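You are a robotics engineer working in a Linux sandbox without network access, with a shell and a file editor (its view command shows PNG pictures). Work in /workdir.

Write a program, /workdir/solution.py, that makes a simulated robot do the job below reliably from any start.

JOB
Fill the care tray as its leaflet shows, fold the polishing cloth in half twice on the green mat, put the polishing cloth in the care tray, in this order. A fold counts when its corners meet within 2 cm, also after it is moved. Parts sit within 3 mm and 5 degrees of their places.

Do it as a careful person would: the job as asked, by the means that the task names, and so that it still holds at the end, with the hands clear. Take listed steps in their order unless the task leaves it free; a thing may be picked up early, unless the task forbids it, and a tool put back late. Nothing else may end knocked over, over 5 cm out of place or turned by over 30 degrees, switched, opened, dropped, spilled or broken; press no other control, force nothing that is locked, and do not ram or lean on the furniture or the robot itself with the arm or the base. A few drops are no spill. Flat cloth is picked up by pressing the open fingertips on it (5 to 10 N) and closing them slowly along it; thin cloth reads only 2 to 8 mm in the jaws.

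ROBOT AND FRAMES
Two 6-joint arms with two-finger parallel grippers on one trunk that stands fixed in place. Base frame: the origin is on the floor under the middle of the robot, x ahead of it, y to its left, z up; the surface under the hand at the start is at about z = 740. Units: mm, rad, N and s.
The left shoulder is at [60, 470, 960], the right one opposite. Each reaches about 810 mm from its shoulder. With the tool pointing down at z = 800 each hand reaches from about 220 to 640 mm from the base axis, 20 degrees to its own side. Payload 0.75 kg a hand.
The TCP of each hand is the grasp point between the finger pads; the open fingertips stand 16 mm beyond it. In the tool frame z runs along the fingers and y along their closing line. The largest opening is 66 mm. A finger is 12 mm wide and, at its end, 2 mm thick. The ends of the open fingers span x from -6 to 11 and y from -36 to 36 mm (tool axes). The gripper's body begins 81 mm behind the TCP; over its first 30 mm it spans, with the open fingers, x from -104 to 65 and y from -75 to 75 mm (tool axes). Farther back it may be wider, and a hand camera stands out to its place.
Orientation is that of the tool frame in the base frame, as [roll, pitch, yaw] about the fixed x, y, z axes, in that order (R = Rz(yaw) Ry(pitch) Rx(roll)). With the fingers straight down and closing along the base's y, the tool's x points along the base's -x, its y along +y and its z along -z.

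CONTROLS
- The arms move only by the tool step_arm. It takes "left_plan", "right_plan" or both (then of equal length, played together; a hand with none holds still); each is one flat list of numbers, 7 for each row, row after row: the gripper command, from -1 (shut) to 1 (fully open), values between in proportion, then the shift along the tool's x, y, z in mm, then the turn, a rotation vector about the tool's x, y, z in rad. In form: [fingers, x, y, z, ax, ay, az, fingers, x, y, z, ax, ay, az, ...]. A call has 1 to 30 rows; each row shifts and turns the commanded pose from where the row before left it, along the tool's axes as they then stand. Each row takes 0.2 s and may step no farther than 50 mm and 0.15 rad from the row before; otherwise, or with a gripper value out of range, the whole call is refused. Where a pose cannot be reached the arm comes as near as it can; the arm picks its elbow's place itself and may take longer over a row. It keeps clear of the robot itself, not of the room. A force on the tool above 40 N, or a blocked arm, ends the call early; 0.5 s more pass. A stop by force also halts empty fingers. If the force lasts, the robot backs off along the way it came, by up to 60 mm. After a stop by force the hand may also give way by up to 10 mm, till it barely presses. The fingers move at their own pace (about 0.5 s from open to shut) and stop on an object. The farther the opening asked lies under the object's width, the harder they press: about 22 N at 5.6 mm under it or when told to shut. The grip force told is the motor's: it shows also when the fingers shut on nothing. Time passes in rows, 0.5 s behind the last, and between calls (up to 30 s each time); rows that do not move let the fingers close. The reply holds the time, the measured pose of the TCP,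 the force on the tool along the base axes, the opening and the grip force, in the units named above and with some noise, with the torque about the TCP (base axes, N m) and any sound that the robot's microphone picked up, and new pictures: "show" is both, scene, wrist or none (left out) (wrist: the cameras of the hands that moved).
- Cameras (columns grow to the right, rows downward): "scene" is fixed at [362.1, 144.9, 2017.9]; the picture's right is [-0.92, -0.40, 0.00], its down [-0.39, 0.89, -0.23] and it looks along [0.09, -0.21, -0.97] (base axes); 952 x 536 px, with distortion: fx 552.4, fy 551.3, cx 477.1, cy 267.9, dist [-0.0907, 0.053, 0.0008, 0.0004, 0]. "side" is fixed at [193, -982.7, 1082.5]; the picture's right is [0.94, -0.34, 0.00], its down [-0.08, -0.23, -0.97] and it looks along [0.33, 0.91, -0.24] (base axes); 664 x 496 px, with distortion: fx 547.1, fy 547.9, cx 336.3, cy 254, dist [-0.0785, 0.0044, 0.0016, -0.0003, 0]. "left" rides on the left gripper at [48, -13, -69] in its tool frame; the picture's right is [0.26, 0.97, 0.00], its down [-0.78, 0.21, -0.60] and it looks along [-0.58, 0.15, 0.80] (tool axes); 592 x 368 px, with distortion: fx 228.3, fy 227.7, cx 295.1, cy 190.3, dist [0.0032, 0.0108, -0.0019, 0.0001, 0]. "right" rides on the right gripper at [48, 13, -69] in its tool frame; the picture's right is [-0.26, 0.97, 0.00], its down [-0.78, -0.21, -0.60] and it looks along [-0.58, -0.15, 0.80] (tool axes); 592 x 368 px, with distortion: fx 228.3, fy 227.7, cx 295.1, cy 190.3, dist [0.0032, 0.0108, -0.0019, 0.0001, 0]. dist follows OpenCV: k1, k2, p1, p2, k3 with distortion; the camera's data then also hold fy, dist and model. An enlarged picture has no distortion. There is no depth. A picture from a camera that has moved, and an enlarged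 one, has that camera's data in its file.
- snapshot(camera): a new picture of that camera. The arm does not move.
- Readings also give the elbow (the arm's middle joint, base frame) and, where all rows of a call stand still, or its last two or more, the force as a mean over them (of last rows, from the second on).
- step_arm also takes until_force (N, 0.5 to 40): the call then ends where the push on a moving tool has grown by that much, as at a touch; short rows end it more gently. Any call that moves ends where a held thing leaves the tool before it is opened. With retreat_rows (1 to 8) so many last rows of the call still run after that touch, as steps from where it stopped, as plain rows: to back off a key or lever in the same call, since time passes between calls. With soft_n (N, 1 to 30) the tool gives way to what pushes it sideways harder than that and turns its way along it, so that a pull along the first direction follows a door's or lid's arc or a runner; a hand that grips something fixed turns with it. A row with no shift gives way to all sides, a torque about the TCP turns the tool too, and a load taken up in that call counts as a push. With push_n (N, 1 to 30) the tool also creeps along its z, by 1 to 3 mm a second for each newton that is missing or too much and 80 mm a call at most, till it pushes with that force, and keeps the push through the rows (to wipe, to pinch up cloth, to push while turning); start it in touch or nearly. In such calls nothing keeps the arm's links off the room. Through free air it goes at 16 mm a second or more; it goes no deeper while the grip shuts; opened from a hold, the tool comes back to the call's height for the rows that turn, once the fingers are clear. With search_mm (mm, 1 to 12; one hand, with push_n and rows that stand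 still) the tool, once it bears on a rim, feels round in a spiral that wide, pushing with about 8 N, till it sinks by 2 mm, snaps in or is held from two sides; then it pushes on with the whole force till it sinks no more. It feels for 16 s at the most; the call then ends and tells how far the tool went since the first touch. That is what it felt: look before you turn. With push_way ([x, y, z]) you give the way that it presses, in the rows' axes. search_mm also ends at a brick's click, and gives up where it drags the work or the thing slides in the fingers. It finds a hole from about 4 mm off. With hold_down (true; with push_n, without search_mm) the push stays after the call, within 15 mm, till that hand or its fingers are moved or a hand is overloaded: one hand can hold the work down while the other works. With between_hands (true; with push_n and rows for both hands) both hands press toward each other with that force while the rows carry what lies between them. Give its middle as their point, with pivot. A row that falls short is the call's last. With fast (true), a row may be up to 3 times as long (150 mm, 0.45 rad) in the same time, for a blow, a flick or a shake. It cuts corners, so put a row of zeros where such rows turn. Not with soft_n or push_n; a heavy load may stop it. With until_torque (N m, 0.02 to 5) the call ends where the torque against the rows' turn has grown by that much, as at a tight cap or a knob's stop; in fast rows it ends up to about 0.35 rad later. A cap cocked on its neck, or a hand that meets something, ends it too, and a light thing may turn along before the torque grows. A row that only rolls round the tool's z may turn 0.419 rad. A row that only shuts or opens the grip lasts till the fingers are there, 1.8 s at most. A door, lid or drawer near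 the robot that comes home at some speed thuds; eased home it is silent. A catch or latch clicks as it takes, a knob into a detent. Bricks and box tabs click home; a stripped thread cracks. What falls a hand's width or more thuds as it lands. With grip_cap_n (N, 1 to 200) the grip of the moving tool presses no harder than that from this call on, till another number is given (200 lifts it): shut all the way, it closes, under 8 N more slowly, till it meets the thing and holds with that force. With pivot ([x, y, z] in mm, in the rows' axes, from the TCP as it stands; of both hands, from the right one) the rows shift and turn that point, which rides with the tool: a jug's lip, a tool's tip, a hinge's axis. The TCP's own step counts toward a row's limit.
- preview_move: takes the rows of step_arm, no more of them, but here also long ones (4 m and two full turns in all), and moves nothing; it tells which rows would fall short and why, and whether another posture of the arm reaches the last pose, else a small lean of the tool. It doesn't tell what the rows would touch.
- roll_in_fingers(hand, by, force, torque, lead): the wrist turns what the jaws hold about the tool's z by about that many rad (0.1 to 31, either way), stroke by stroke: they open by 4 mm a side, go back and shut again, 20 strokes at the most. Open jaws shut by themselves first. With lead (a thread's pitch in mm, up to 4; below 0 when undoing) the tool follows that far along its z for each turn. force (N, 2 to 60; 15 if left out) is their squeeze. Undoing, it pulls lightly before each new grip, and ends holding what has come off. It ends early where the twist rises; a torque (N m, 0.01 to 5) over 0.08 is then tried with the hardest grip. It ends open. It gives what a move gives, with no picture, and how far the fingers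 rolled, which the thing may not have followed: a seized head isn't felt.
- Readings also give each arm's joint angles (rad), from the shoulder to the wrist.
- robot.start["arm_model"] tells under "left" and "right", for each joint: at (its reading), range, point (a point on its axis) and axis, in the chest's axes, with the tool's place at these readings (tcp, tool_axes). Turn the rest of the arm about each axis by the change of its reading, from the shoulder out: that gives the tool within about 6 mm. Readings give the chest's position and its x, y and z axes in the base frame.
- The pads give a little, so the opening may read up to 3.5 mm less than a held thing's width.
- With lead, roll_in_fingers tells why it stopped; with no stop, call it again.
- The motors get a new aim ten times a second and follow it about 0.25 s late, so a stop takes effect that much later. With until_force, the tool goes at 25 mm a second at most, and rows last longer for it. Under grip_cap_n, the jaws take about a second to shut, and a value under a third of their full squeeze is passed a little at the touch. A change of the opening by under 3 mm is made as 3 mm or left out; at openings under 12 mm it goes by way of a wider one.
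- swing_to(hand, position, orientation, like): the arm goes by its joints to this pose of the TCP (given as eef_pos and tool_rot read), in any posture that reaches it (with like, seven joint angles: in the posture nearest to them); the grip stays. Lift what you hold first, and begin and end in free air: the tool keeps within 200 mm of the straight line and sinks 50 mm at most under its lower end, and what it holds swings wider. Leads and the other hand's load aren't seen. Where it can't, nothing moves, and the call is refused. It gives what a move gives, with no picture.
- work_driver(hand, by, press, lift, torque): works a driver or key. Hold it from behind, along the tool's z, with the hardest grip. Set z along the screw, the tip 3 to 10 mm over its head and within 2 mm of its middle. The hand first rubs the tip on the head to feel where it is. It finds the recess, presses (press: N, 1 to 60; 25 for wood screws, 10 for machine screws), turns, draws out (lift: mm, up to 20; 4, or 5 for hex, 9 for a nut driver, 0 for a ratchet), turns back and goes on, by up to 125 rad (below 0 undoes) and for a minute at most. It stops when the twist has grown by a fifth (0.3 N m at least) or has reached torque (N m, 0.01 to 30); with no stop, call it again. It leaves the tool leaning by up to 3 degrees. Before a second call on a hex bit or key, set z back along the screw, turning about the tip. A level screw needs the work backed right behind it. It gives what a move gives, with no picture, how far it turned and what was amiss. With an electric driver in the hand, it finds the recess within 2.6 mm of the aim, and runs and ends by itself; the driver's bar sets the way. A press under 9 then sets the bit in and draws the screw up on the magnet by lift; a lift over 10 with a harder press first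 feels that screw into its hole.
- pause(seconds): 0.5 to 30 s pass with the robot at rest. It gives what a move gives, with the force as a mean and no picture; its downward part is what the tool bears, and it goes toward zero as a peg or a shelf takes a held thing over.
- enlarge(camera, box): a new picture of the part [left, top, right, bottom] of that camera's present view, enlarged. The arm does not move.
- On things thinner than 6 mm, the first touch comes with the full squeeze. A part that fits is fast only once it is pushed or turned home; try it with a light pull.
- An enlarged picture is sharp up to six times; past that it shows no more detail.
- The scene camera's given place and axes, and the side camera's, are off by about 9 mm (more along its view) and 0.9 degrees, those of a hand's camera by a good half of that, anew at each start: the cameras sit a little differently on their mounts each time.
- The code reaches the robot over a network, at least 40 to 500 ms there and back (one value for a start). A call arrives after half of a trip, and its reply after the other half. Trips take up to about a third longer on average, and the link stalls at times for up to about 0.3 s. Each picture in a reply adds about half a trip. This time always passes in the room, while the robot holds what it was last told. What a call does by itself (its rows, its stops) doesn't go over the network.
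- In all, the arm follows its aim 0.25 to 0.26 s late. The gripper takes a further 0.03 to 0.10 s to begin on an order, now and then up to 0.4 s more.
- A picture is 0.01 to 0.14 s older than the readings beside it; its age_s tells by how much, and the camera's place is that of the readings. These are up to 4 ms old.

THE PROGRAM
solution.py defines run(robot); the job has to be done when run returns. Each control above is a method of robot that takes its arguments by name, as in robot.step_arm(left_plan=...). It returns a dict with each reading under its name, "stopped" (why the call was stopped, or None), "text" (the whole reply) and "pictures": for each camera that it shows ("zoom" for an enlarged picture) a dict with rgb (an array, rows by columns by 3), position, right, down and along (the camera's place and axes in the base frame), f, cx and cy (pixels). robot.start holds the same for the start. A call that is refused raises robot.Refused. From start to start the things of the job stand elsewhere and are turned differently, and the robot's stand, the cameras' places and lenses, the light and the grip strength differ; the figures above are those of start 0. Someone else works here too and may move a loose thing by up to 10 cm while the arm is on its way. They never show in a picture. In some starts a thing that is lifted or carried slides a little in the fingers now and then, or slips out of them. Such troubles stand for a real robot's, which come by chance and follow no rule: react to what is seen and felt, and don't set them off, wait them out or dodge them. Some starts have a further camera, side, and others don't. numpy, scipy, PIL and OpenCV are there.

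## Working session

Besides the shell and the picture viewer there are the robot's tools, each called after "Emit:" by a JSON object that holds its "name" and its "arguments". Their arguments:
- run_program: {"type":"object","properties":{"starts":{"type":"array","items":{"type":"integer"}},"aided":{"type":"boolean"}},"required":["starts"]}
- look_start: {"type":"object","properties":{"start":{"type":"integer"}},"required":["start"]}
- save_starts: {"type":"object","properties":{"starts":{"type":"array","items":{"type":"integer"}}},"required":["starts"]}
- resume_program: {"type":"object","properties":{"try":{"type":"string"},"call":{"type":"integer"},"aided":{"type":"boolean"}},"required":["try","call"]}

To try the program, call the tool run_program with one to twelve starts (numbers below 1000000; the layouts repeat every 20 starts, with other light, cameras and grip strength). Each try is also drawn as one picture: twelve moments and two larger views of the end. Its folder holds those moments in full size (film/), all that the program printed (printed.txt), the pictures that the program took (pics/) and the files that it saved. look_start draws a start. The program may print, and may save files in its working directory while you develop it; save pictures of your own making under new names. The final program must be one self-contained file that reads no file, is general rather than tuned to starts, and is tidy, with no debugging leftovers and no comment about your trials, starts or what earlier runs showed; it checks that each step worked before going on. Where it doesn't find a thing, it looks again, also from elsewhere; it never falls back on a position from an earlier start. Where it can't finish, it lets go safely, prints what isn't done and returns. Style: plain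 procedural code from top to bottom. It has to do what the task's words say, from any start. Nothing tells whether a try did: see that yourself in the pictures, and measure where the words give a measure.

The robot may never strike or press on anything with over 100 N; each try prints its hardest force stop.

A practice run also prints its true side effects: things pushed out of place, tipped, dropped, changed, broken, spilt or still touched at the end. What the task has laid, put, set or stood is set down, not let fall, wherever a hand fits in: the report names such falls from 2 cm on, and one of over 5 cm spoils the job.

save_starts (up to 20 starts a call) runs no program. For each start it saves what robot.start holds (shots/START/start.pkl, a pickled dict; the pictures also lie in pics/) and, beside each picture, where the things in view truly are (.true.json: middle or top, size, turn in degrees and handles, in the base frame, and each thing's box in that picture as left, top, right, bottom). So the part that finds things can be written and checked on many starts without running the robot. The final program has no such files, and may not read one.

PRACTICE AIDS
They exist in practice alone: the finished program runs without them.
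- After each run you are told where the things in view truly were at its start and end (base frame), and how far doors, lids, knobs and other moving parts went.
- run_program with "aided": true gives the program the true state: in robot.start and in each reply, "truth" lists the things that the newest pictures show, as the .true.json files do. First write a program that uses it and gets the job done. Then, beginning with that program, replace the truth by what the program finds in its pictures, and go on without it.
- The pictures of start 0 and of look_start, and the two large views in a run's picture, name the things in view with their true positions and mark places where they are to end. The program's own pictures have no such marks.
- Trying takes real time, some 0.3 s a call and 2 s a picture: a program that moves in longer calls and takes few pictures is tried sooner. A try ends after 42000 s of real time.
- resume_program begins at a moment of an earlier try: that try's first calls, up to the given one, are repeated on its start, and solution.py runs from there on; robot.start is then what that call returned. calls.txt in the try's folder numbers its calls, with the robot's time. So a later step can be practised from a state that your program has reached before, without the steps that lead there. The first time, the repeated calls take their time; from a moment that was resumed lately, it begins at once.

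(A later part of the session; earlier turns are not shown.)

```bash
cd /workdir && cat s0_head.py s1_arm.py
```

```text
"""Fill the care tray, fold the polishing cloth twice and lay it in the tray.

Lengths are in mm. A pose is a 4 x 4 matrix in the base frame. A hand's pose is that of its
tip frame: the tool's axes, with the origin midway between the two fingertips.
"""
import re
from types import SimpleNamespace

import cv2
import numpy as np
from scipy import ndimage
from scipy.spatial.transform import Rotation

HANDS = ("left", "right")
SIDE = {"left": 1, "right": -1}
UP = np.array([0.0, 0.0, 1.0])
ANY_TURN = np.radians(np.arange(0, 360, 15))

# The robot.
TIP = np.array([3.8, 0.0, 16.0])            # the tip frame's origin, from the TCP
OPEN = 66.0
TRUNK_FRONT = 186.0                         # a wrist has to stay ahead of this
HAND_BODY = [((-30, 30), (-75, 75), (-97, -108)), ((38, 66), (-32, 32), (-76, -100)), ((-110, -30), (-40, 40), (-112, -123))]
MOVING_JOINTS = [0, 1, 3, 4, 5, 6]
FRICTION = np.radians([0.14, 0.05, 0.42, 0.18, 0.22, 0.18])     # how far a joint trails its aim,
LOAD_FRICTION = np.radians([0.0, 0.48, 0.0, 0.0, 0.0, 0.0])     # how much more for a lever of 300 mm,
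DROOP = np.radians([0.0, 0.62, 0.53, 0.4, 0.4, 0.0])            # and its sag for that lever

# The bench. Heights count from the bench top, places in the tray from the tray's middle.
BENCH_Z = 740.0
MAT_HALF, MAT_TOP, CLOTH_TOP = (175.0, 180.0), 2.0, 3.6
TRAY_HALF, TRAY_TOP, TRAY_FLOOR, TRAY_WALL = (165.0, 106.0), 30.0, 4.0, 6.0
INSERT_TOP, INSERT_END, HOLE_DEPTH = 22.0, -48.0, 16.0
BAY_MIDDLE = (56.0, 0.0)
CLEARANCE = 0.7
PINCH_INSET = 22.0                          # how far inside its side edges the flat cloth is pinched
LAYER = 0.7                                 # the thickness of a layer of cloth under a fingertip
SCOOP_DEPTH = 35.0                          # how far inside its edge the cloth is pinned for a scoop
NEAREST_CREASE = 322.0                      # the first crease lies at least that far ahead of the robot
FIRST_FOLD = [(10, 155, 0, 0), (0, 125, 10, 0), (-60, 75, 26, 0), (-110, 30, 32, 0), (-145, 12, 32, 0), (-145, 12, 32, 4), (-150, 130, 0, -10)]

# The parts, in the leaflet's order. Round ones are stacks of (colour, from height, to height,
# lower radius, upper radius); the sticks are boxes. "hole" is the place shown on the leaflet,
# "width" what goes into that hole, and "grips" the heights at which the fingertips may hold.
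PARTS = {
    "polish tin": dict(hole=(-121, 66), width=50, height=36, grips=(31,), stack=[
        ("green", 0, 26, 25, 25), ("grey", 26, 35, 25.5, 25.5), ("white", 35, 35.1, 25.5, 25.5)]),
    "wax brush": dict(hole=(-136, 4), width=24, height=82, grips=(34, 50), stack=[
        ("wood", 0, 30, 10.8, 12), ("wood", 30, 44, 12, 11), ("grey", 44, 56, 11, 11),
        ("black", 56, 76, 10, 13.3), ("black", 76, 82, 13.3, 10.5)]),
    "oil bottle": dict(hole=(-73, 20), width=32, height=88.4, grips=(42, 54), stack=[
        ("amber", 0, 3, 14.5, 16), ("amber", 3, 60, 16, 16), ("amber", 60, 72, 16, 9.5),
        ("white", 72, 87.4, 9.7, 9.7), ("white", 87.4, 88.4, 9.7, 8.7)]),
    "beech pen": dict(hole=(-69, -35), width=16, height=96, grips=(48, 74), stack=[
        ("labelled", 0, 62, 8, 8), ("beech", 62, 94.5, 8.5, 8.5), ("beech", 94.5, 96, 8.5, 7.6)]),
    "white pen": dict(hole=(-69, -80), width=16, height=96, grips=(48, 74), stack=[
        ("labelled", 0, 62, 8, 8), ("white", 62, 94.5, 8.5, 8.5), ("white", 94.5, 96, 8.5, 7.6)]),
    "beech stick": dict(hole=(-124, -36), box=(8, 12), width=24, height=60, grips=(40, 51), colour="beech"),
    "white stick": dict(hole=(-124, -80), box=(8, 12), width=24, height=60, grips=(40, 51), colour="white"),
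}
STAND = dict(box=(20, 60), height=22, colour="wood")

# Colours as (brightness, red over green, blue over green) in logs, against the mat, and their spread.
COLOURS = {
    "white": ((0.38, 0.24, 0.07), (0.2, 0.05, 0.06)), "beech": ((0.16, 0.56, -0.19), (0.26, 0.085, 0.08)),
    "amber": ((-0.25, 0.64, -0.25), (0.2, 0.11, 0.18)), "wood": ((0.1, 0.4, -0.17), (0.26, 0.045, 0.06)),
    "black": ((-0.36, 0.32, 0.05), (0.25, 0.05, 0.06)), "green": ((-0.28, -0.11, -0.05), (0.18, 0.1, 0.07)),
}

# Where the unknowns lie in the vector that the pictures refine.
MAT, TRAY, SCENE = slice(0, 4), slice(4, 7), slice(7, 13)
ARM = {"left": slice(13, 37), "right": slice(37, 61)}
UNKNOWNS = 61
SLACK_SPREAD = np.r_[[0.5] * 3, np.radians([0.12] * 3)]


class Stuck(Exception):
    """The job cannot go on."""


class Setback(Exception):
    """A step did not work: lift the hands, look again and repeat it."""


# ---------------------------------------------------------------- geometry

def turn(vector):
    return cv2.Rodrigues(np.asarray(vector, float))[0]


def turn_of(matrix):
    return Rotation.from_matrix(matrix).as_rotvec()


def frame(place, axes=None):
    pose = np.eye(4)
    pose[:3, 3] = place
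    if axes is not None:
        pose[:3, :3] = axes
    return pose


def carry(pose, points):
    return np.asarray(points, float) @ pose[:3, :3].T + pose[:3, 3]


def shifted(pose, shift):
    return frame(pose[:3, 3] + shift, pose[:3, :3])


def nudged(pose, twist):
    return frame(pose[:3, 3] + twist[:3], turn(twist[3:]) @ pose[:3, :3])


def difference(pose, start):
    return np.r_[pose[:3, 3] - start[:3, 3], turn_of(pose[:3, :3] @ start[:3, :3].T)]


def heading(angle):
    return np.array([np.cos(angle), np.sin(angle), 0.0])


def bearing(vector):
    return np.arctan2(vector[1], vector[0])


def wrap(angle, period=2 * np.pi):
    return (angle + period / 2) % period - period / 2


def unit(vectors):
    return vectors / (np.linalg.norm(vectors, axis=-1, keepdims=True) + 1e-12)


def squared_up(matrix):
    u, _, v = np.linalg.svd(matrix)
    return u @ v


def hand_axes(yaw, lean=0.0, side_lean=0.0):
    """Fingers down, the camera looking toward yaw; a lean swings the fingertips that way."""
    return turn(UP * yaw) @ turn([side_lean, 0, 0]) @ turn([0, -lean, 0]) @ np.diag([-1.0, 1.0, -1.0])


# ---------------------------------------------------------------- the arms

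def make_arm(start, hand):
    model = start["arm_model"][hand]
    chest = frame(start["chest position"], squared_up(np.array(start["chest axes"]).T))
    tool = chest @ frame(model["tcp"], squared_up(np.array(model["tool_axes"]).T))
    points = carry(chest, model["point"])[MOVING_JOINTS]
    return SimpleNamespace(
        at=np.array(model["at"])[MOVING_JOINTS], limits=np.array(model["range"])[MOVING_JOINTS],
        points=points, axes=unit(np.array(model["axis"])[MOVING_JOINTS] @ chest[:3, :3].T),
        tip=tool @ frame(TIP), shoulder=points[1], lead=np.zeros(6), gap=OPEN, lens=None, last_look=None,
        holds=None, held=None, load=0.0)


def chain(arm, joints):
    """The tip's pose at these joint angles, with each joint's point and axis."""
    pose, points, axes = np.eye(4), [], []
    for point, axis, angle in zip(arm.points, arm.axes, joints - arm.at):
        points.append(carry(pose, point))
        axes.append(pose[:3, :3] @ axis)
        rotation = turn(axis * angle)
        pose = pose @ frame(point - rotation @ point, rotation)
    return pose @ arm.tip, np.array(points), np.array(axes)


def joint_twists(pose, points, axes):
    return np.vstack([np.cross(axes, pose[:3, 3] - points).T, axes.T])


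def levers(pose, points, axes):
    """The lever of the weight about each joint, in units of 300 mm."""
    weights = np.array([points[4]] * 3 + [pose[:3, 3]] * 3)
    return (np.cross(weights - points, -UP) * axes).sum(1) / 300


def solve_joints(arm, goal, joints, true_pose=None):
    scale = np.array([1, 1, 1, 200, 200, 200.0])
    for _ in range(25):
        pose, points, axes = chain(arm, joints)
        error = difference(goal, true_pose(joints) if true_pose else pose) * scale
        if np.abs(error).max() < 0.01:
            break
        twists = joint_twists(pose, points, axes) * scale[:, None]
        step = np.linalg.solve(twists.T @ twists + 25 * np.eye(6), twists.T @ error)
        joints = joints + step * min(1, 0.4 / np.abs(step).max())
    return joints


def read_pose(w, hand):
    axes = Rotation.from_euler("xyz", w.reading[hand + "_tool_rot"]).as_matrix()
    return frame(w.reading[hand + "_eef_pos"], axes) @ frame(TIP)


def read_joints(w, hand):
    return solve_joints(w.arms[hand], read_pose(w, hand), np.array(w.reading[hand + "_joint angles"])[MOVING_JOINTS])


def true_pose(w, hand, joints=None):
    """Where the tip really is at these readings, by the errors that the pictures have shown."""
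    arm, errors = w.arms[hand], w.state[ARM[hand]]
    joints = read_joints(w, hand) if joints is None else joints
    bend = np.r_[0, errors[6:8], 0, errors[8], 0] * levers(*chain(arm, joints))
    pose = shifted(chain(arm, joints + errors[:6] + bend)[0], errors[9:12])
    return nudged(pose @ nudged(np.eye(4), errors[12:18]), errors[18:24])


def error_twists(w, hand, joints):
    """How the tip's true pose changes with each of that arm's errors."""
    pose, points, axes = chain(w.arms[hand], joints)
    twists = joint_twists(pose, points, axes)
    bends = (twists * levers(pose, points, axes))[:, [1, 2, 4]]
    return np.hstack([twists, bends, np.eye(6)[:, :3], np.kron(np.eye(2), pose[:3, :3]), np.eye(6)])


def reach_to_spare(w, hand, pose, twisted=False):
    """How far the arm is from being stretched out at this pose; -1 if its wrist could not take it.

    The forearm may roll by more than a right angle only if `twisted` allows it."""
    arm = w.arms[hand]
    upper, fore, tool = np.linalg.norm(np.diff(np.vstack([arm.points[[1, 2, 4]], arm.tip[:3, 3]]), axis=0), axis=1)
    to_wrist = pose[:3, 3] - tool * pose[:3, 2] - arm.shoulder
    span, out = np.linalg.norm(to_wrist), heading(bearing(to_wrist))
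    if not 190 < span < upper + fore or to_wrist @ out < 150 or to_wrist[0] + arm.shoulder[0] < TRUNK_FRONT:
        return -1
    slope = np.arcsin(to_wrist[2] / span) - np.arccos((span ** 2 + fore ** 2 - upper ** 2) / (2 * span * fore))
    forearm = out * np.cos(slope) + UP * np.sin(slope)
    hinge, bend = unit(np.cross(forearm, pose[:3, 2])), np.arccos(forearm @ pose[:3, 2])
    least_bend, least_hinge = (0.2, -0.9) if twisted else (0.3, 0)
    fits = least_bend < bend < 1.9 and hinge @ np.cross(UP, out) > least_hinge and hinge @ pose[:3, 1] > -0.88
    return upper + fore - span if fits else -1


def within_reach(w, hand, pose):
    return reach_to_spare(w, hand, pose) > 12


def call(w, control, **arguments):
    reply = getattr(w.robot, control)(**arguments)
    if "left_eef_pos" in reply:
        w.reading = reply
    return reply


def aim_of(arm, joints, lead):
    """The TCP pose to ask for so that the soft joints come to rest at these angles."""
    return chain(arm, joints + lead - DROOP * levers(*chain(arm, joints)))[0] @ frame(-TIP)


def friction(arm, joints):
    return FRICTION + LOAD_FRICTION * np.abs(levers(*chain(arm, joints)))


def joints_for(w, hand, pose, near):
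    return solve_joints(w.arms[hand], pose, near, lambda angles: true_pose(w, hand, angles))


def plan_rows(w, hand, poses, gaps, presses):
    """Rows that lead the tip through these true poses; for each, the joints' aim and their run one way.

    In free air each joint is aimed ahead by its friction. A pressing hand would only skid from that."""
    arm, joints, rows, states = w.arms[hand], read_joints(w, hand), [], []
    lead, run = arm.lead, np.zeros(6)
    aim = aim_of(arm, joints, lead)
    for pose, gap in zip(poses, gaps):
        following = joints_for(w, hand, pose, joints)
        change, band = following - joints, friction(arm, following)
        lead = lead if presses else np.clip(lead + 3 * change, -band, band)
        run = np.where(run * change < 0, change, run + change)
        step = np.linalg.inv(aim) @ aim_of(arm, following, lead)
        shift, rotation = step[:3, 3], turn_of(step[:3, :3])
        share = min(1, 49 / (np.linalg.norm(shift) + 1e-9), 0.148 / (np.linalg.norm(rotation) + 1e-9))
        rows += [float(value) for value in (2 * gap / OPEN - 1, *(shift * share), *(rotation * share))]
        aim, joints = aim @ frame(shift * share, turn(rotation * share)), following
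        states.append((joints + lead, run, float(gap)))
    return rows, states


def note_lead(w, hand, aimed, run):
    """A joint that has been running trails its aim by its friction; one that stuck, by what is read."""
    joints = read_joints(w, hand)
    band = friction(w.arms[hand], joints)
    stuck = np.clip(aimed - joints, -1.5 * band, 1.5 * band)
    w.arms[hand].lead = np.where(np.abs(run) > 0.7 * band + np.radians(0.3), np.sign(run) * band, stuck)


def check_grip(w, hand):
    arm = w.arms[hand]
    if w.reading[hand + "_finger_gap"] < 0.4 * arm.load:
        name, arm.holds, arm.load = arm.holds, None, 0.0
        if name:
            w.parts[name] = frame([*(true_pose(w, hand) @ arm.held)[:2, 3], bench_z(w)])
        raise Setback(f"the {name or 'cloth'} slipped out of the {hand} hand")


def play(w, tracks, gaps=None, **options):
    """Move through the poses of each hand's track, one a row. Returns whether a touch ended the move.

    A call that presses begins with a few still rows, in which the push builds up."""
    count, done, presses = len(next(iter(tracks.values()))), 0, "push_n" in options
    gaps = {hand: np.broadcast_to((gaps or {}).get(hand, w.arms[hand].gap), count) for hand in tracks}
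    while done < count:
        size = count - done if count - done <= 30 else min(30, (count - done + 1) // 2)
        rows = ([done] * 4 * presses + list(range(done, done + size)))[:30]
        plans = {hand: plan_rows(w, hand, [tracks[hand][k] for k in rows], gaps[hand][rows], presses) for hand in tracks}
        reply = call(w, "step_arm", show="none", **{hand + "_plan": plans[hand][0] for hand in plans}, **options)
        stopped, short = reply["stopped"], re.search(r"out of reach.*?row (\d+)", reply["text"])
        row = re.search(r"row (\d+)", stopped or "") or short
        if short: note('   !! short', len(w.robot.log), reply['text'][short.start():][:140])
        last = int(np.clip(int(row[1]) if row else len(rows), 1, len(rows))) - 1
        for hand, (_, states) in plans.items():
            aimed, run, w.arms[hand].gap = states[last]
            note_lead(w, hand, aimed, run)
        for hand in tracks:
            check_grip(w, hand)
        if stopped and "left the tool" not in stopped and not presses:
            if "until_force" in options:
                return True
            raise Setback(stopped)
        done = rows[last] + 1
        if short and done == count and any(np.linalg.norm((true_pose(w, hand) - tracks[hand][-1])[:3, 3]) > 15 for hand in tracks):
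            raise Setback("a pose was out of reach")
    return False


def glide(w, paths, stride=30.0, gaps=None, **options):
    """Go along straight pieces through each hand's list of poses, easing in and out."""
    paths = {hand: [true_pose(w, hand)] + list(poses) for hand, poses in paths.items()}
    steps = {hand: [difference(b, a) for a, b in zip(poses, poses[1:])] for hand, poses in paths.items()}
    lengths = np.max([[max(np.linalg.norm(step[:3]) / stride, np.linalg.norm(step[3:]) / 0.1, 1e-6) for step in own]
                      for own in steps.values()], axis=0)
    marks = np.r_[0, np.cumsum(lengths)]
    pace = np.ones(int(np.ceil(marks[-1])) + (2 if marks[-1] > 1.5 else 0))
    pace[[0, -1]] = 0.4
    along = np.cumsum(pace) / pace.sum() * marks[-1]
    pieces = np.clip(np.searchsorted(marks, along) - 1, 0, len(lengths) - 1)
    tracks = {hand: [nudged(paths[hand][k], steps[hand][k] * (s - marks[k]) / lengths[k]) for k, s in zip(pieces, along)]
              for hand in paths}
    return play(w, tracks, gaps, **options)


def set_gap(w, gaps, **options):
    """Take each hand's fingers through its list of openings, one a row, while the arms stand still."""
    plans = {hand + "_plan": [float(value) for gap in series for value in (2 * gap / OPEN - 1, 0, 0, 0, 0, 0, 0)]
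             for hand, series in gaps.items()}
    if call(w, "step_arm", show="none", **plans, **options)["stopped"]:
        call(w, "step_arm", show="none", **{name: plan[-7:] * 3 for name, plan in plans.items()})
    for hand, series in gaps.items():
        w.arms[hand].gap, w.arms[hand].load = float(series[-1]), 0.0


def park_pose(w, hand):
    return frame(w.arms[hand].shoulder + [200, 110 * SIDE[hand], 30], hand_axes(0.0))
```

```bash
cd /workdir && cat devhook.py q10.py q11.py p3.py build.sh nn.sh ff.py; cat s3_survey.py
```

```text
# ================================================================ development only
import pickle as _pickle, time as _time, traceback as _tb
np.set_printoptions(precision=2, suppress=True, linewidth=170)
import builtins as _b
def note(*a): _b.print(*a, file=open('notes.txt', 'a'))
class _Logger:
    def __init__(s, robot):
        s._r = robot; s.start = robot.start; s.Refused = robot.Refused; s.log = [('start', {}, s._pack(robot.start))]
    def _pack(s, r):
        d = dict(r); d['pictures'] = {}
        for c, p in (r.get('pictures') or {}).items():
            p = dict(p); p['png'] = cv2.imencode('.png', p.pop('rgb')[:, :, ::-1], [cv2.IMWRITE_PNG_COMPRESSION, 1])[1]; d['pictures'][c] = p
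        return d
    def __getattr__(s, name):
        def f(**kw):
            r = getattr(s._r, name)(**kw)
            if r.get('stopped') and 'as was asked' not in r['stopped']: note('   !!', len(s.log), r['stopped'][:110])
            s.log.append((name, kw, s._pack(r))); return r
        return f
def _truth(r): return {t['name'].replace('touch up ', '').replace('filler ', '') + ('_top' if 'top' in t else ''): t for t in r.get('truth', [])}
_run = run
def run(robot):
    if getattr(robot, 'replaying', False) is True: return _run(robot)
    lg = _Logger(robot); t = _time.process_time()
    try: _run(lg)
    except Exception: _tb.print_exc()
    finally:
        _pickle.dump(lg.log, open('log.pkl', 'wb')); print('cpu', round(_time.process_time() - t, 1))
def _save(w, name):
    d = dict(vars(w)); n = len(w.robot.log) - 1 + getattr(w, 'calls0', 0); d.pop('robot'); d.pop('reading'); d['calls0'] = n
    _pickle.dump(d, open(f'ckpt_{name}.pkl', 'wb')); note('checkpoint', name, 'after call', n)
def _load(robot, run, name):
    import glob
    w = SimpleNamespace(**_pickle.load(open(glob.glob(f'/workdir/runs/{run}/ckpt_{name}.pkl')[0], 'rb')))
    w.robot, w.reading = robot, robot.start
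    for a in w.arms.values(): vars(a).setdefault('holds', None); vars(a).setdefault('held', None); vars(a).setdefault('load', 0.0)
    vars(w).setdefault('casts', {}); vars(w).setdefault('misses', [])
    return w
def _snap(w, cam='scene', around=None):
    if around is None: return call(w, 'snapshot', camera=cam)
    v = make_view(w.sidepic, cam) if cam == 'side' else w.lenses[cam]
    v.pose = v.told
    px = project(v, around); size = np.array(v.rgb.shape[1::-1]); half = size / 2 * np.clip((np.ptp(px, axis=0) / size).max(), 1 / 6, 0.9)
    mid = np.clip((px.min(0) + px.max(0)) / 2, half, size - half)
    return call(w, 'enlarge', camera=cam, box=[float(x) for x in np.r_[mid - half, mid + half]])
def _state(w, hands=HANDS):
    return ' '.join(f"{h[0]}: p{true_pose(w, h)[:3, 3].round(1)} F{np.array(w.reading[h + '_force'])} gap {w.reading[h + '_finger_gap']} {w.reading[h + '_finger_force']}" for h in hands)
def _mine(w, r, p):
    m = _truth(r).get('green mat_top'); w.true_mat = m['top'] if m else w.true_mat
    return carry(mat_pose(w), np.array(p, float) - w.true_mat + [0, 0, 2])
def _corners(w, tag=''):
    r = _snap(w, 'scene', carry(mat_pose(w), oblong((0, -100, 0), (200, 330), 2)[:, 0])); c = _truth(r).get('polishing cloth')
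    if c is None: note(tag, 'cloth not seen'); return None
    C = _mine(w, r, c['own_corners']); w.hull = _mine(w, r, c['corners']); note(tag, C.round().astype(int).tolist(), 'hull', w.hull[:, :2].round().astype(int).tolist(), c['top_z'], c['lies_open']); return C
def _side(w):
    if w.sidepic is not None: _snap(w, 'side', carry(mat_pose(w), oblong((0, -100, 50), (200, 200), 2)[:, 0]))

def _last_truth(w):
    for _, _, r in w.robot.log[::-1]:
        if r.get('pictures'): return r
def _judge(w, tag, snap=False):
    if 'truth' not in w.robot.start: return
    if snap: _snap(w, 'scene', carry(mat_pose(w), oblong((0, 0, 0), (200, 220), 2)[:, 0]))
    r = _last_truth(w); c = _truth(r).get('polishing cloth')
    if c is None: note(tag, 'cloth not seen'); return
    C = _mine(w, r, c['own_corners']); d = lambda a, b: (C[a] - C[b]).round().astype(int).tolist(); n = lambda a, b: round(float(np.linalg.norm(C[a] - C[b])))
    if tag == 'FOLD1': note(tag, 'gaps', n(0, 3), n(1, 2), d(0, 3), d(1, 2), 'top', c['top_z'])
    else: note(tag, 'worst', max(n(a, b) for a in range(4) for b in range(a)), 'from FR: NR', d(1, 2), 'NL', d(0, 2), 'FL', d(3, 2), 'top', c['top_z'])
    if tag == 'BAY': note('   hull in bay', (carry(np.linalg.inv(tray_pose(w)), _mine(w, r, c['corners']))[:, :2] - BAY_MIDDLE).round().tolist())
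def _hang(w):
    if 'truth' not in w.robot.start: return
    r = _snap(w, 'scene', carry(mat_pose(w), oblong((0, 0, 80), (200, 220), 2)[:, 0])); c = _truth(r).get('polishing cloth')
    if c is None: return
    C = _mine(w, r, c['own_corners']); note('   HANG near, far', [round(true_pose(w, h)[2, 3] - C[k, 2]) for h, k in (('left', 0), ('left', 3), ('right', 1), ('right', 2))])
def _fake(w):
    w.seated = list(PARTS); w.parts = {n: hole_pose(w, n) for n in PARTS}
    for _, _, r in w.robot.log:
        m = _truth(r).get('green mat_top')
        if m: w.true_mat = m['top']

def _film(w, hand):
    if not getattr(w, 'film', False): return
    p = true_pose(w, hand)[:3, 3]; note('   film', _state(w, [hand]))
    _snap(w, 'side', np.array([p + (x, y, z) for x in (-110, 110) for y in (-60, 60) for z in (min(-90, 730 - p[2]), 50)])); _snap(w, hand); _judge(w, '   now')
def _sidepic(w):
    import json
    d = json.load(open('/workdir/runs/033_start12/pics/000_side.json')); L = _pickle.load(open('/workdir/runs/033_start12/log.pkl', 'rb'))
    p = dict(L[0][2]['pictures']['side']); p['rgb'] = cv2.imdecode(p['png'], 1); w.sidepic = p; w.film = True

def _start_no():
    import os
    return int(os.getcwd().split('start')[-1].split('_')[0])
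def _own(w):
    r = _snap(w, 'scene', carry(mat_pose(w), oblong((-60, 0, 0), (140, 200), 2)[:, 0])); c = _truth(r).get('polishing cloth')
    return _mine(w, r, c['own_corners'])

def _close(w, hand):
    if getattr(w, 'close', False): look(w, hand, carry(true_pose(w, hand), [(x, y, 0) for x in (-25, 25) for y in (-45, 45)]))

_PEEKS = []
def _peek(w, hand, edge, inward, v):
    _PEEKS.append((edge, inward, v.pose, v.focal, v.centre, v.rgb, v.hidden, w.casts[hand])); _pickle.dump(_PEEKS, open('peeks.pkl', 'wb'))
def _shot(w, hand):
    look(w, hand, carry(true_pose(w, hand), [(x, y, z) for x in (-25, 25) for y in (-70, 70) for z in (-10, 40)]))
def _limit(w):
    T = _truth(w.robot.start); m = w.true_mat; lim = 99
    for n, t in T.items():
        if n in PARTS and t['centre'][0] < m[0] + 25 + max(0, 467 - m[0]) - 30 + t['size'][0] / 2: lim = min(lim, t['centre'][1] - t['size'][0] / 2 - 5 - (m[1] + 150))
    w.pull_limit = lim; note('pull limit', lim)
def run(robot):
    w = begin(robot); n = _start_no()
    survey(w); _fake(w); _limit(w); _save(w, 'survey')
    w.variant, w.opening = [((46, 18, 20, 20, 35, 35), 32), ((48, 16, 30, 14, 50, 40), 32), ((48, 16, 30, 14, 50, 40), 20)][{0: 0, 1: 0, 2: 0, 8: 0, 9: 0, 13: 0, 10: 1, 16: 1, 18: 1, 5: 1, 15: 2, 17: 2}.get(n, 0)]
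    fold_first(w); _save(w, 'fold1')
    fold_second(w); _save(w, 'fold2')
    stow_cloth(w)
    _snap(w, 'scene', carry(tray_pose(w), oblong((56, 0, 20), (110, 110), 2)[:, 0]))
def run(robot):
    w = begin(robot); n = _start_no()
    survey(w); _fake(w); w.pull_limit = 99; _save(w, 'survey')
    fold_first(w); _save(w, 'fold1')
    for site, hand in enumerate(HANDS):
        w.sweep = [(-0.1, 9.0, 2), (-0.4, 13.0, 2)][(n + site) % 2]
        for attempt in range(2):
            corners, points = see_cloth(w); C0 = _mine(w, _last_truth(w), _truth(_last_truth(w))['polishing cloth']['own_corners'])
            inward = unit(corners[2] - corners[3]) * SIDE[hand]
            edge = on_outline(points, corners[[0, 3] if hand == 'left' else [1, 2]].mean(0), inward)
            first = scoop_pose(edge, inward, hand_axes(bearing(inward * SIDE[hand]) + np.pi / 2), 2, 50)
            note('TRY', hand, attempt, w.sweep)
            w.close = attempt == 0
            try:
                scoop(w, hand, first, inward, 2, 50)
            except Setback as e:
                note('RES setback', e); rise(w, hand, 100); continue
            gap = w.reading[hand + '_finger_gap']
            rel = lambda C: ((C - C0) @ np.c_[inward, [1, 0, 0]])[[0, 3, 1, 2] if hand == 'left' else [1, 2, 0, 3]].round().astype(int).tolist()
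            C1 = _own(w)
            glide(w, {hand: [shifted(true_pose(w, hand), -UP * 11 - inward * 4)]}, 6)
            release(w, {hand: [shifted(true_pose(w, hand), UP * 45)]}, 32)
            C2 = _own(w)
            note('RES', hand, attempt, w.sweep, 'gap', gap, 'lifted', rel(C1), 'back', rel(C2))
    see_cloth(w); _judge(w, 'FOLD1')

def run(robot):
    w = begin(robot)
    survey(w); _save(w, 'survey')
    for name in PARTS:
        persist(w, name, bring_to_tray, name)
        _save(w, name.replace(' ', '_'))
    look_over(w); _save(w, 'parts')
#!/bin/bash
cd /workdir; cat s[0-8]_*.py "$@" devhook.py > solution.py; python3 -m py_compile solution.py
#!/bin/bash
# notes of the newest run (all its starts), filtered by an optional pattern
cd /workdir; n=$(ls runs | tail -1 | cut -d_ -f1); for d in runs/${2:-$n}_*; do echo "== $d"; grep -E "${1:-.}" $d/notes.txt | cut -c1-190; grep -E "Error|Stuck|Setback|not done" $d/printed.txt | cut -c1-160; done
import sys,pickle,cv2,glob
from montage import montage
# ff.py run starts(comma) cam idx(comma, counted from the end) cols height
run,starts,cam,idx=sys.argv[1],sys.argv[2].split(','),sys.argv[3],[int(k) for k in sys.argv[4].split(',')]; H=int(sys.argv[6]); ims=[]
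for s in starts:
    L=pickle.load(open(f'runs/{run}_start{s}/log.pkl','rb'))
    Z=[r for n,kw,r in L if n=='enlarge' and kw['camera'] in cam.split(',')]
    for k in idx:
        im=cv2.imdecode(list(Z[k]['pictures'].values())[0]['png'],1); im=cv2.resize(im,None,fx=H/im.shape[0],fy=H/im.shape[0],interpolation=cv2.INTER_AREA)
        W=int(H*float(sys.argv[7]) if len(sys.argv)>7 else H*1.3); im=im[:,max(0,(im.shape[1]-W)//2):][:,:W].copy(); cv2.putText(im,'s'+s,(30,16),0,.55,(255,255,255),2); ims.append(im)
montage(ims,int(sys.argv[5]),'v/a.png')
# ---------------------------------------------------------------- finding the bench

def begin(robot):
    """Everything that the program knows: the arms, the cameras, and the unknowns with their spread."""
    start = robot.start
    w = SimpleNamespace(robot=robot, reading=start, arms={hand: make_arm(start, hand) for hand in HANDS},
                        lenses={name: make_view(start["pictures"][name], name) for name in ("scene",) + HANDS},
                        state=np.zeros(UNKNOWNS), seated=[], parts={}, casts={}, misses=[])
    arm_spread = np.r_[np.radians([1.2, 1.0, 1.0, 2.0, 2.0, 2.0, 0.4, 0.4, 0.4]), [1.5] * 6, np.radians([0.5] * 3), SLACK_SPREAD]
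    w.spread = np.diag(np.r_[40, 40, 2, 0.1, 40, 40, 0.1, [8] * 3, np.radians([0.8] * 3), arm_spread, arm_spread] ** 2)
    w.state[2] = BENCH_Z
    for hand in HANDS:
        w.arms[hand].lens = np.linalg.inv(read_pose(w, hand)) @ w.lenses[hand].told
    return w


def ground_grid(middle, half, step, height):
    """Points of a level grid: rows run along x, columns along y."""
    xs, ys = (np.arange(-half[k], half[k] + step / 2, step) + middle[k] for k in (0, 1))
    return np.stack(np.broadcast_arrays(xs[:, None], ys[None], float(height)), -1)


def colours_at(view, points):
    """Log colours at these points; NaN where they are hidden or out of the picture."""
    return sample(np.where(view.hidden[..., None], np.float32(np.nan), view.log), project(view, points))


def is_yellow(colours):
    red, green, blue = np.moveaxis(colours, -1, 0)
    return (green - blue > 0.42) & (np.abs(red - green - 0.1) < 0.2) & (green - blue > 2.2 * (red - green))


def largest_patch(mask):
    labels, count = ndimage.label(mask)
    return labels == 1 + np.bincount(labels.ravel())[1:].argmax() if count else mask


def find_mat(w, view):
    grid = ground_grid((500, 0), (400, 700), 4, bench_z(w))
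    colours = colours_at(view, grid)
    red, green, blue = np.moveaxis(ndimage.uniform_filter(np.nan_to_num(colours), (3, 3, 1)), -1, 0)
    patch = 2 * green - red - blue > 0.17
    patch = largest_patch(ndimage.binary_opening(ndimage.binary_closing(patch, iterations=2), iterations=5))
    if patch.sum() * 16 < 2.8 * np.prod(MAT_HALF):
        return False
    middle, _, angle = cv2.minAreaRect(grid[patch][:, :2].astype(np.float32))
    w.state[[0, 1, 3]] = *middle, wrap(np.radians(angle), np.pi / 2)
    found = calibrate(w, view, ["mat"], 8)
    learn_cast(w, view)
    return found


def find_tray(w, view):
    """Match the tray's red rim, tan insert and white bay."""
    step, best = 4, (0, None, None)
    grid = ground_grid((480, -250), (450, 650), step, bench_z(w) + INSERT_TOP)
    red, green, blue = np.moveaxis(np.nan_to_num(colours_at(view, grid)), -1, 0)
    seen = np.stack([red - green > 0.24, (red - blue > 0.25) & (red - green < 0.27) & (green - blue < 0.55),
                     (np.abs(red - blue) < 0.22) & (green > np.median(green[green > 0]) + 0.5)], -1).astype(np.float32)
    local = ground_grid((0, 0), (200, 200), step, 0)
    for yaw in np.radians(np.arange(-180, 180, 5)):
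        x, y, _ = np.moveaxis(local @ turn(UP * yaw), -1, 0)
        inset = np.minimum(TRAY_HALF[0] - np.abs(x), TRAY_HALF[1] - np.abs(y))
        zones = np.stack([(inset > -3) & (inset < 9), (inset > 9) & (x < -50), (inset > 14) & (x > -40)], -1)
        match = cv2.matchTemplate(seen, (zones / zones.sum((0, 1))).astype(np.float32), cv2.TM_CCORR)
        if match.max() > best[0]:
            best = match.max(), np.add(np.unravel_index(match.argmax(), match.shape), len(local) // 2), yaw
    if best[0] < 1.7:
        return False
    w.state[4:7] = *grid[tuple(best[1])][:2], best[2]
    w.spread[TRAY], w.spread[:, TRAY] = 0, 0
    return follow_tray(w, 8.0)


def follow_tray(w, doubt=3.0):
    """Fit the tray's rim in an enlarged picture, allowing for a shift of about that many mm."""
    w.spread[TRAY, TRAY] += np.diag([doubt, doubt, doubt / 130]) ** 2
    view = look(w, "scene", carry(tray_pose(w), oblong(UP * TRAY_TOP, np.add(TRAY_HALF, 25), 2)[:, 0]))
    return calibrate(w, view, ["rim"], (doubt + 3) * pixels_per_mm(view, tray_pose(w)[:3, 3]))


def go_high(w, hand, goal, height=170.0, stride=40.0):
    """Go to a pose by way of free air above the things on the bench."""
    here, level = true_pose(w, hand), bench_z(w) + height
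    path = [shifted(pose, UP * (level - pose[2, 3])) for pose in (here, goal) if pose[2, 3] < level - 5]
    return glide(w, {hand: path + [goal]}, stride)


def calibrate_arm(w, hand):
    """Look at the fingertips over the cloth, then at the mat and tray from several postures."""
    side, arm = SIDE[hand], w.arms[hand]

    def over_mat(x, y, height, yaw, lean, side_lean=0):
        axes = hand_axes(*np.radians([-side * yaw, lean, side * side_lean]))
        return frame(carry(mat_pose(w), (x, side * y, height)), axes)

    for x, y, lean in [(-80, 40, 12), (-60, 60, 22), (-110, 20, 25), (-90, 80, 30), (-100, 0, 35)]:
        if within_reach(w, hand, over_mat(x, y, 90, 35, lean)):
            go_high(w, hand, over_mat(x, y, 90, 35, lean))
            if find_lens(w, hand):
                break
    else:
        raise Stuck(f"the {hand} fingertips could not be made out")
    postures = [(-170, 90, 150, 0, 0), (-140, 40, 110, 50, 15), (-170, 110, 210, -20, 10, 10), (-110, 200, 150, 80, 0),
                (-190, 260, 170, 25, -5, -10), (-60, 300, 160, 120, -5), (-40, 200, 170, 35, 22), (-200, 330, 150, 55, 8),
                (-150, 230, 150, -15, 0), (-10, 330, 190, 75, 5, -15)]
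    fitted = 0
    for posture in postures:
        if within_reach(w, hand, over_mat(*posture)):
            go_high(w, hand, over_mat(*posture), 140)
            kinds = ["mat", "holes"] if hand == "right" and fitted >= 2 else ["mat"]
            view = look(w, hand)
            fitted += calibrate(w, view, kinds, [36, 14, 8, 5][min(fitted, 3)])
            if fitted == 2:
                learn_cast(w, view)
    if fitted < 4:
        raise Stuck(f"the {hand} camera could not make out the mat")


def survey(w):
    glide(w, {hand: [park_pose(w, hand)] for hand in HANDS}, 45, {hand: OPEN for hand in HANDS})
    for finder, thing in ((find_mat, "green mat"), (find_tray, "care tray")):
        for attempt in range(4):
            if finder(w, look(w, "scene")):
                break
            aside = np.array([-40.0, 40.0, 20.0]) * (attempt + 1)
            glide(w, {hand: [shifted(park_pose(w, hand), aside * [1, SIDE[hand], 1])] for hand in HANDS})
        else:
            raise Stuck(f"the {thing} was not found")
    for hand in HANDS:
        calibrate_arm(w, hand)
        go_high(w, hand, park_pose(w, hand))
```

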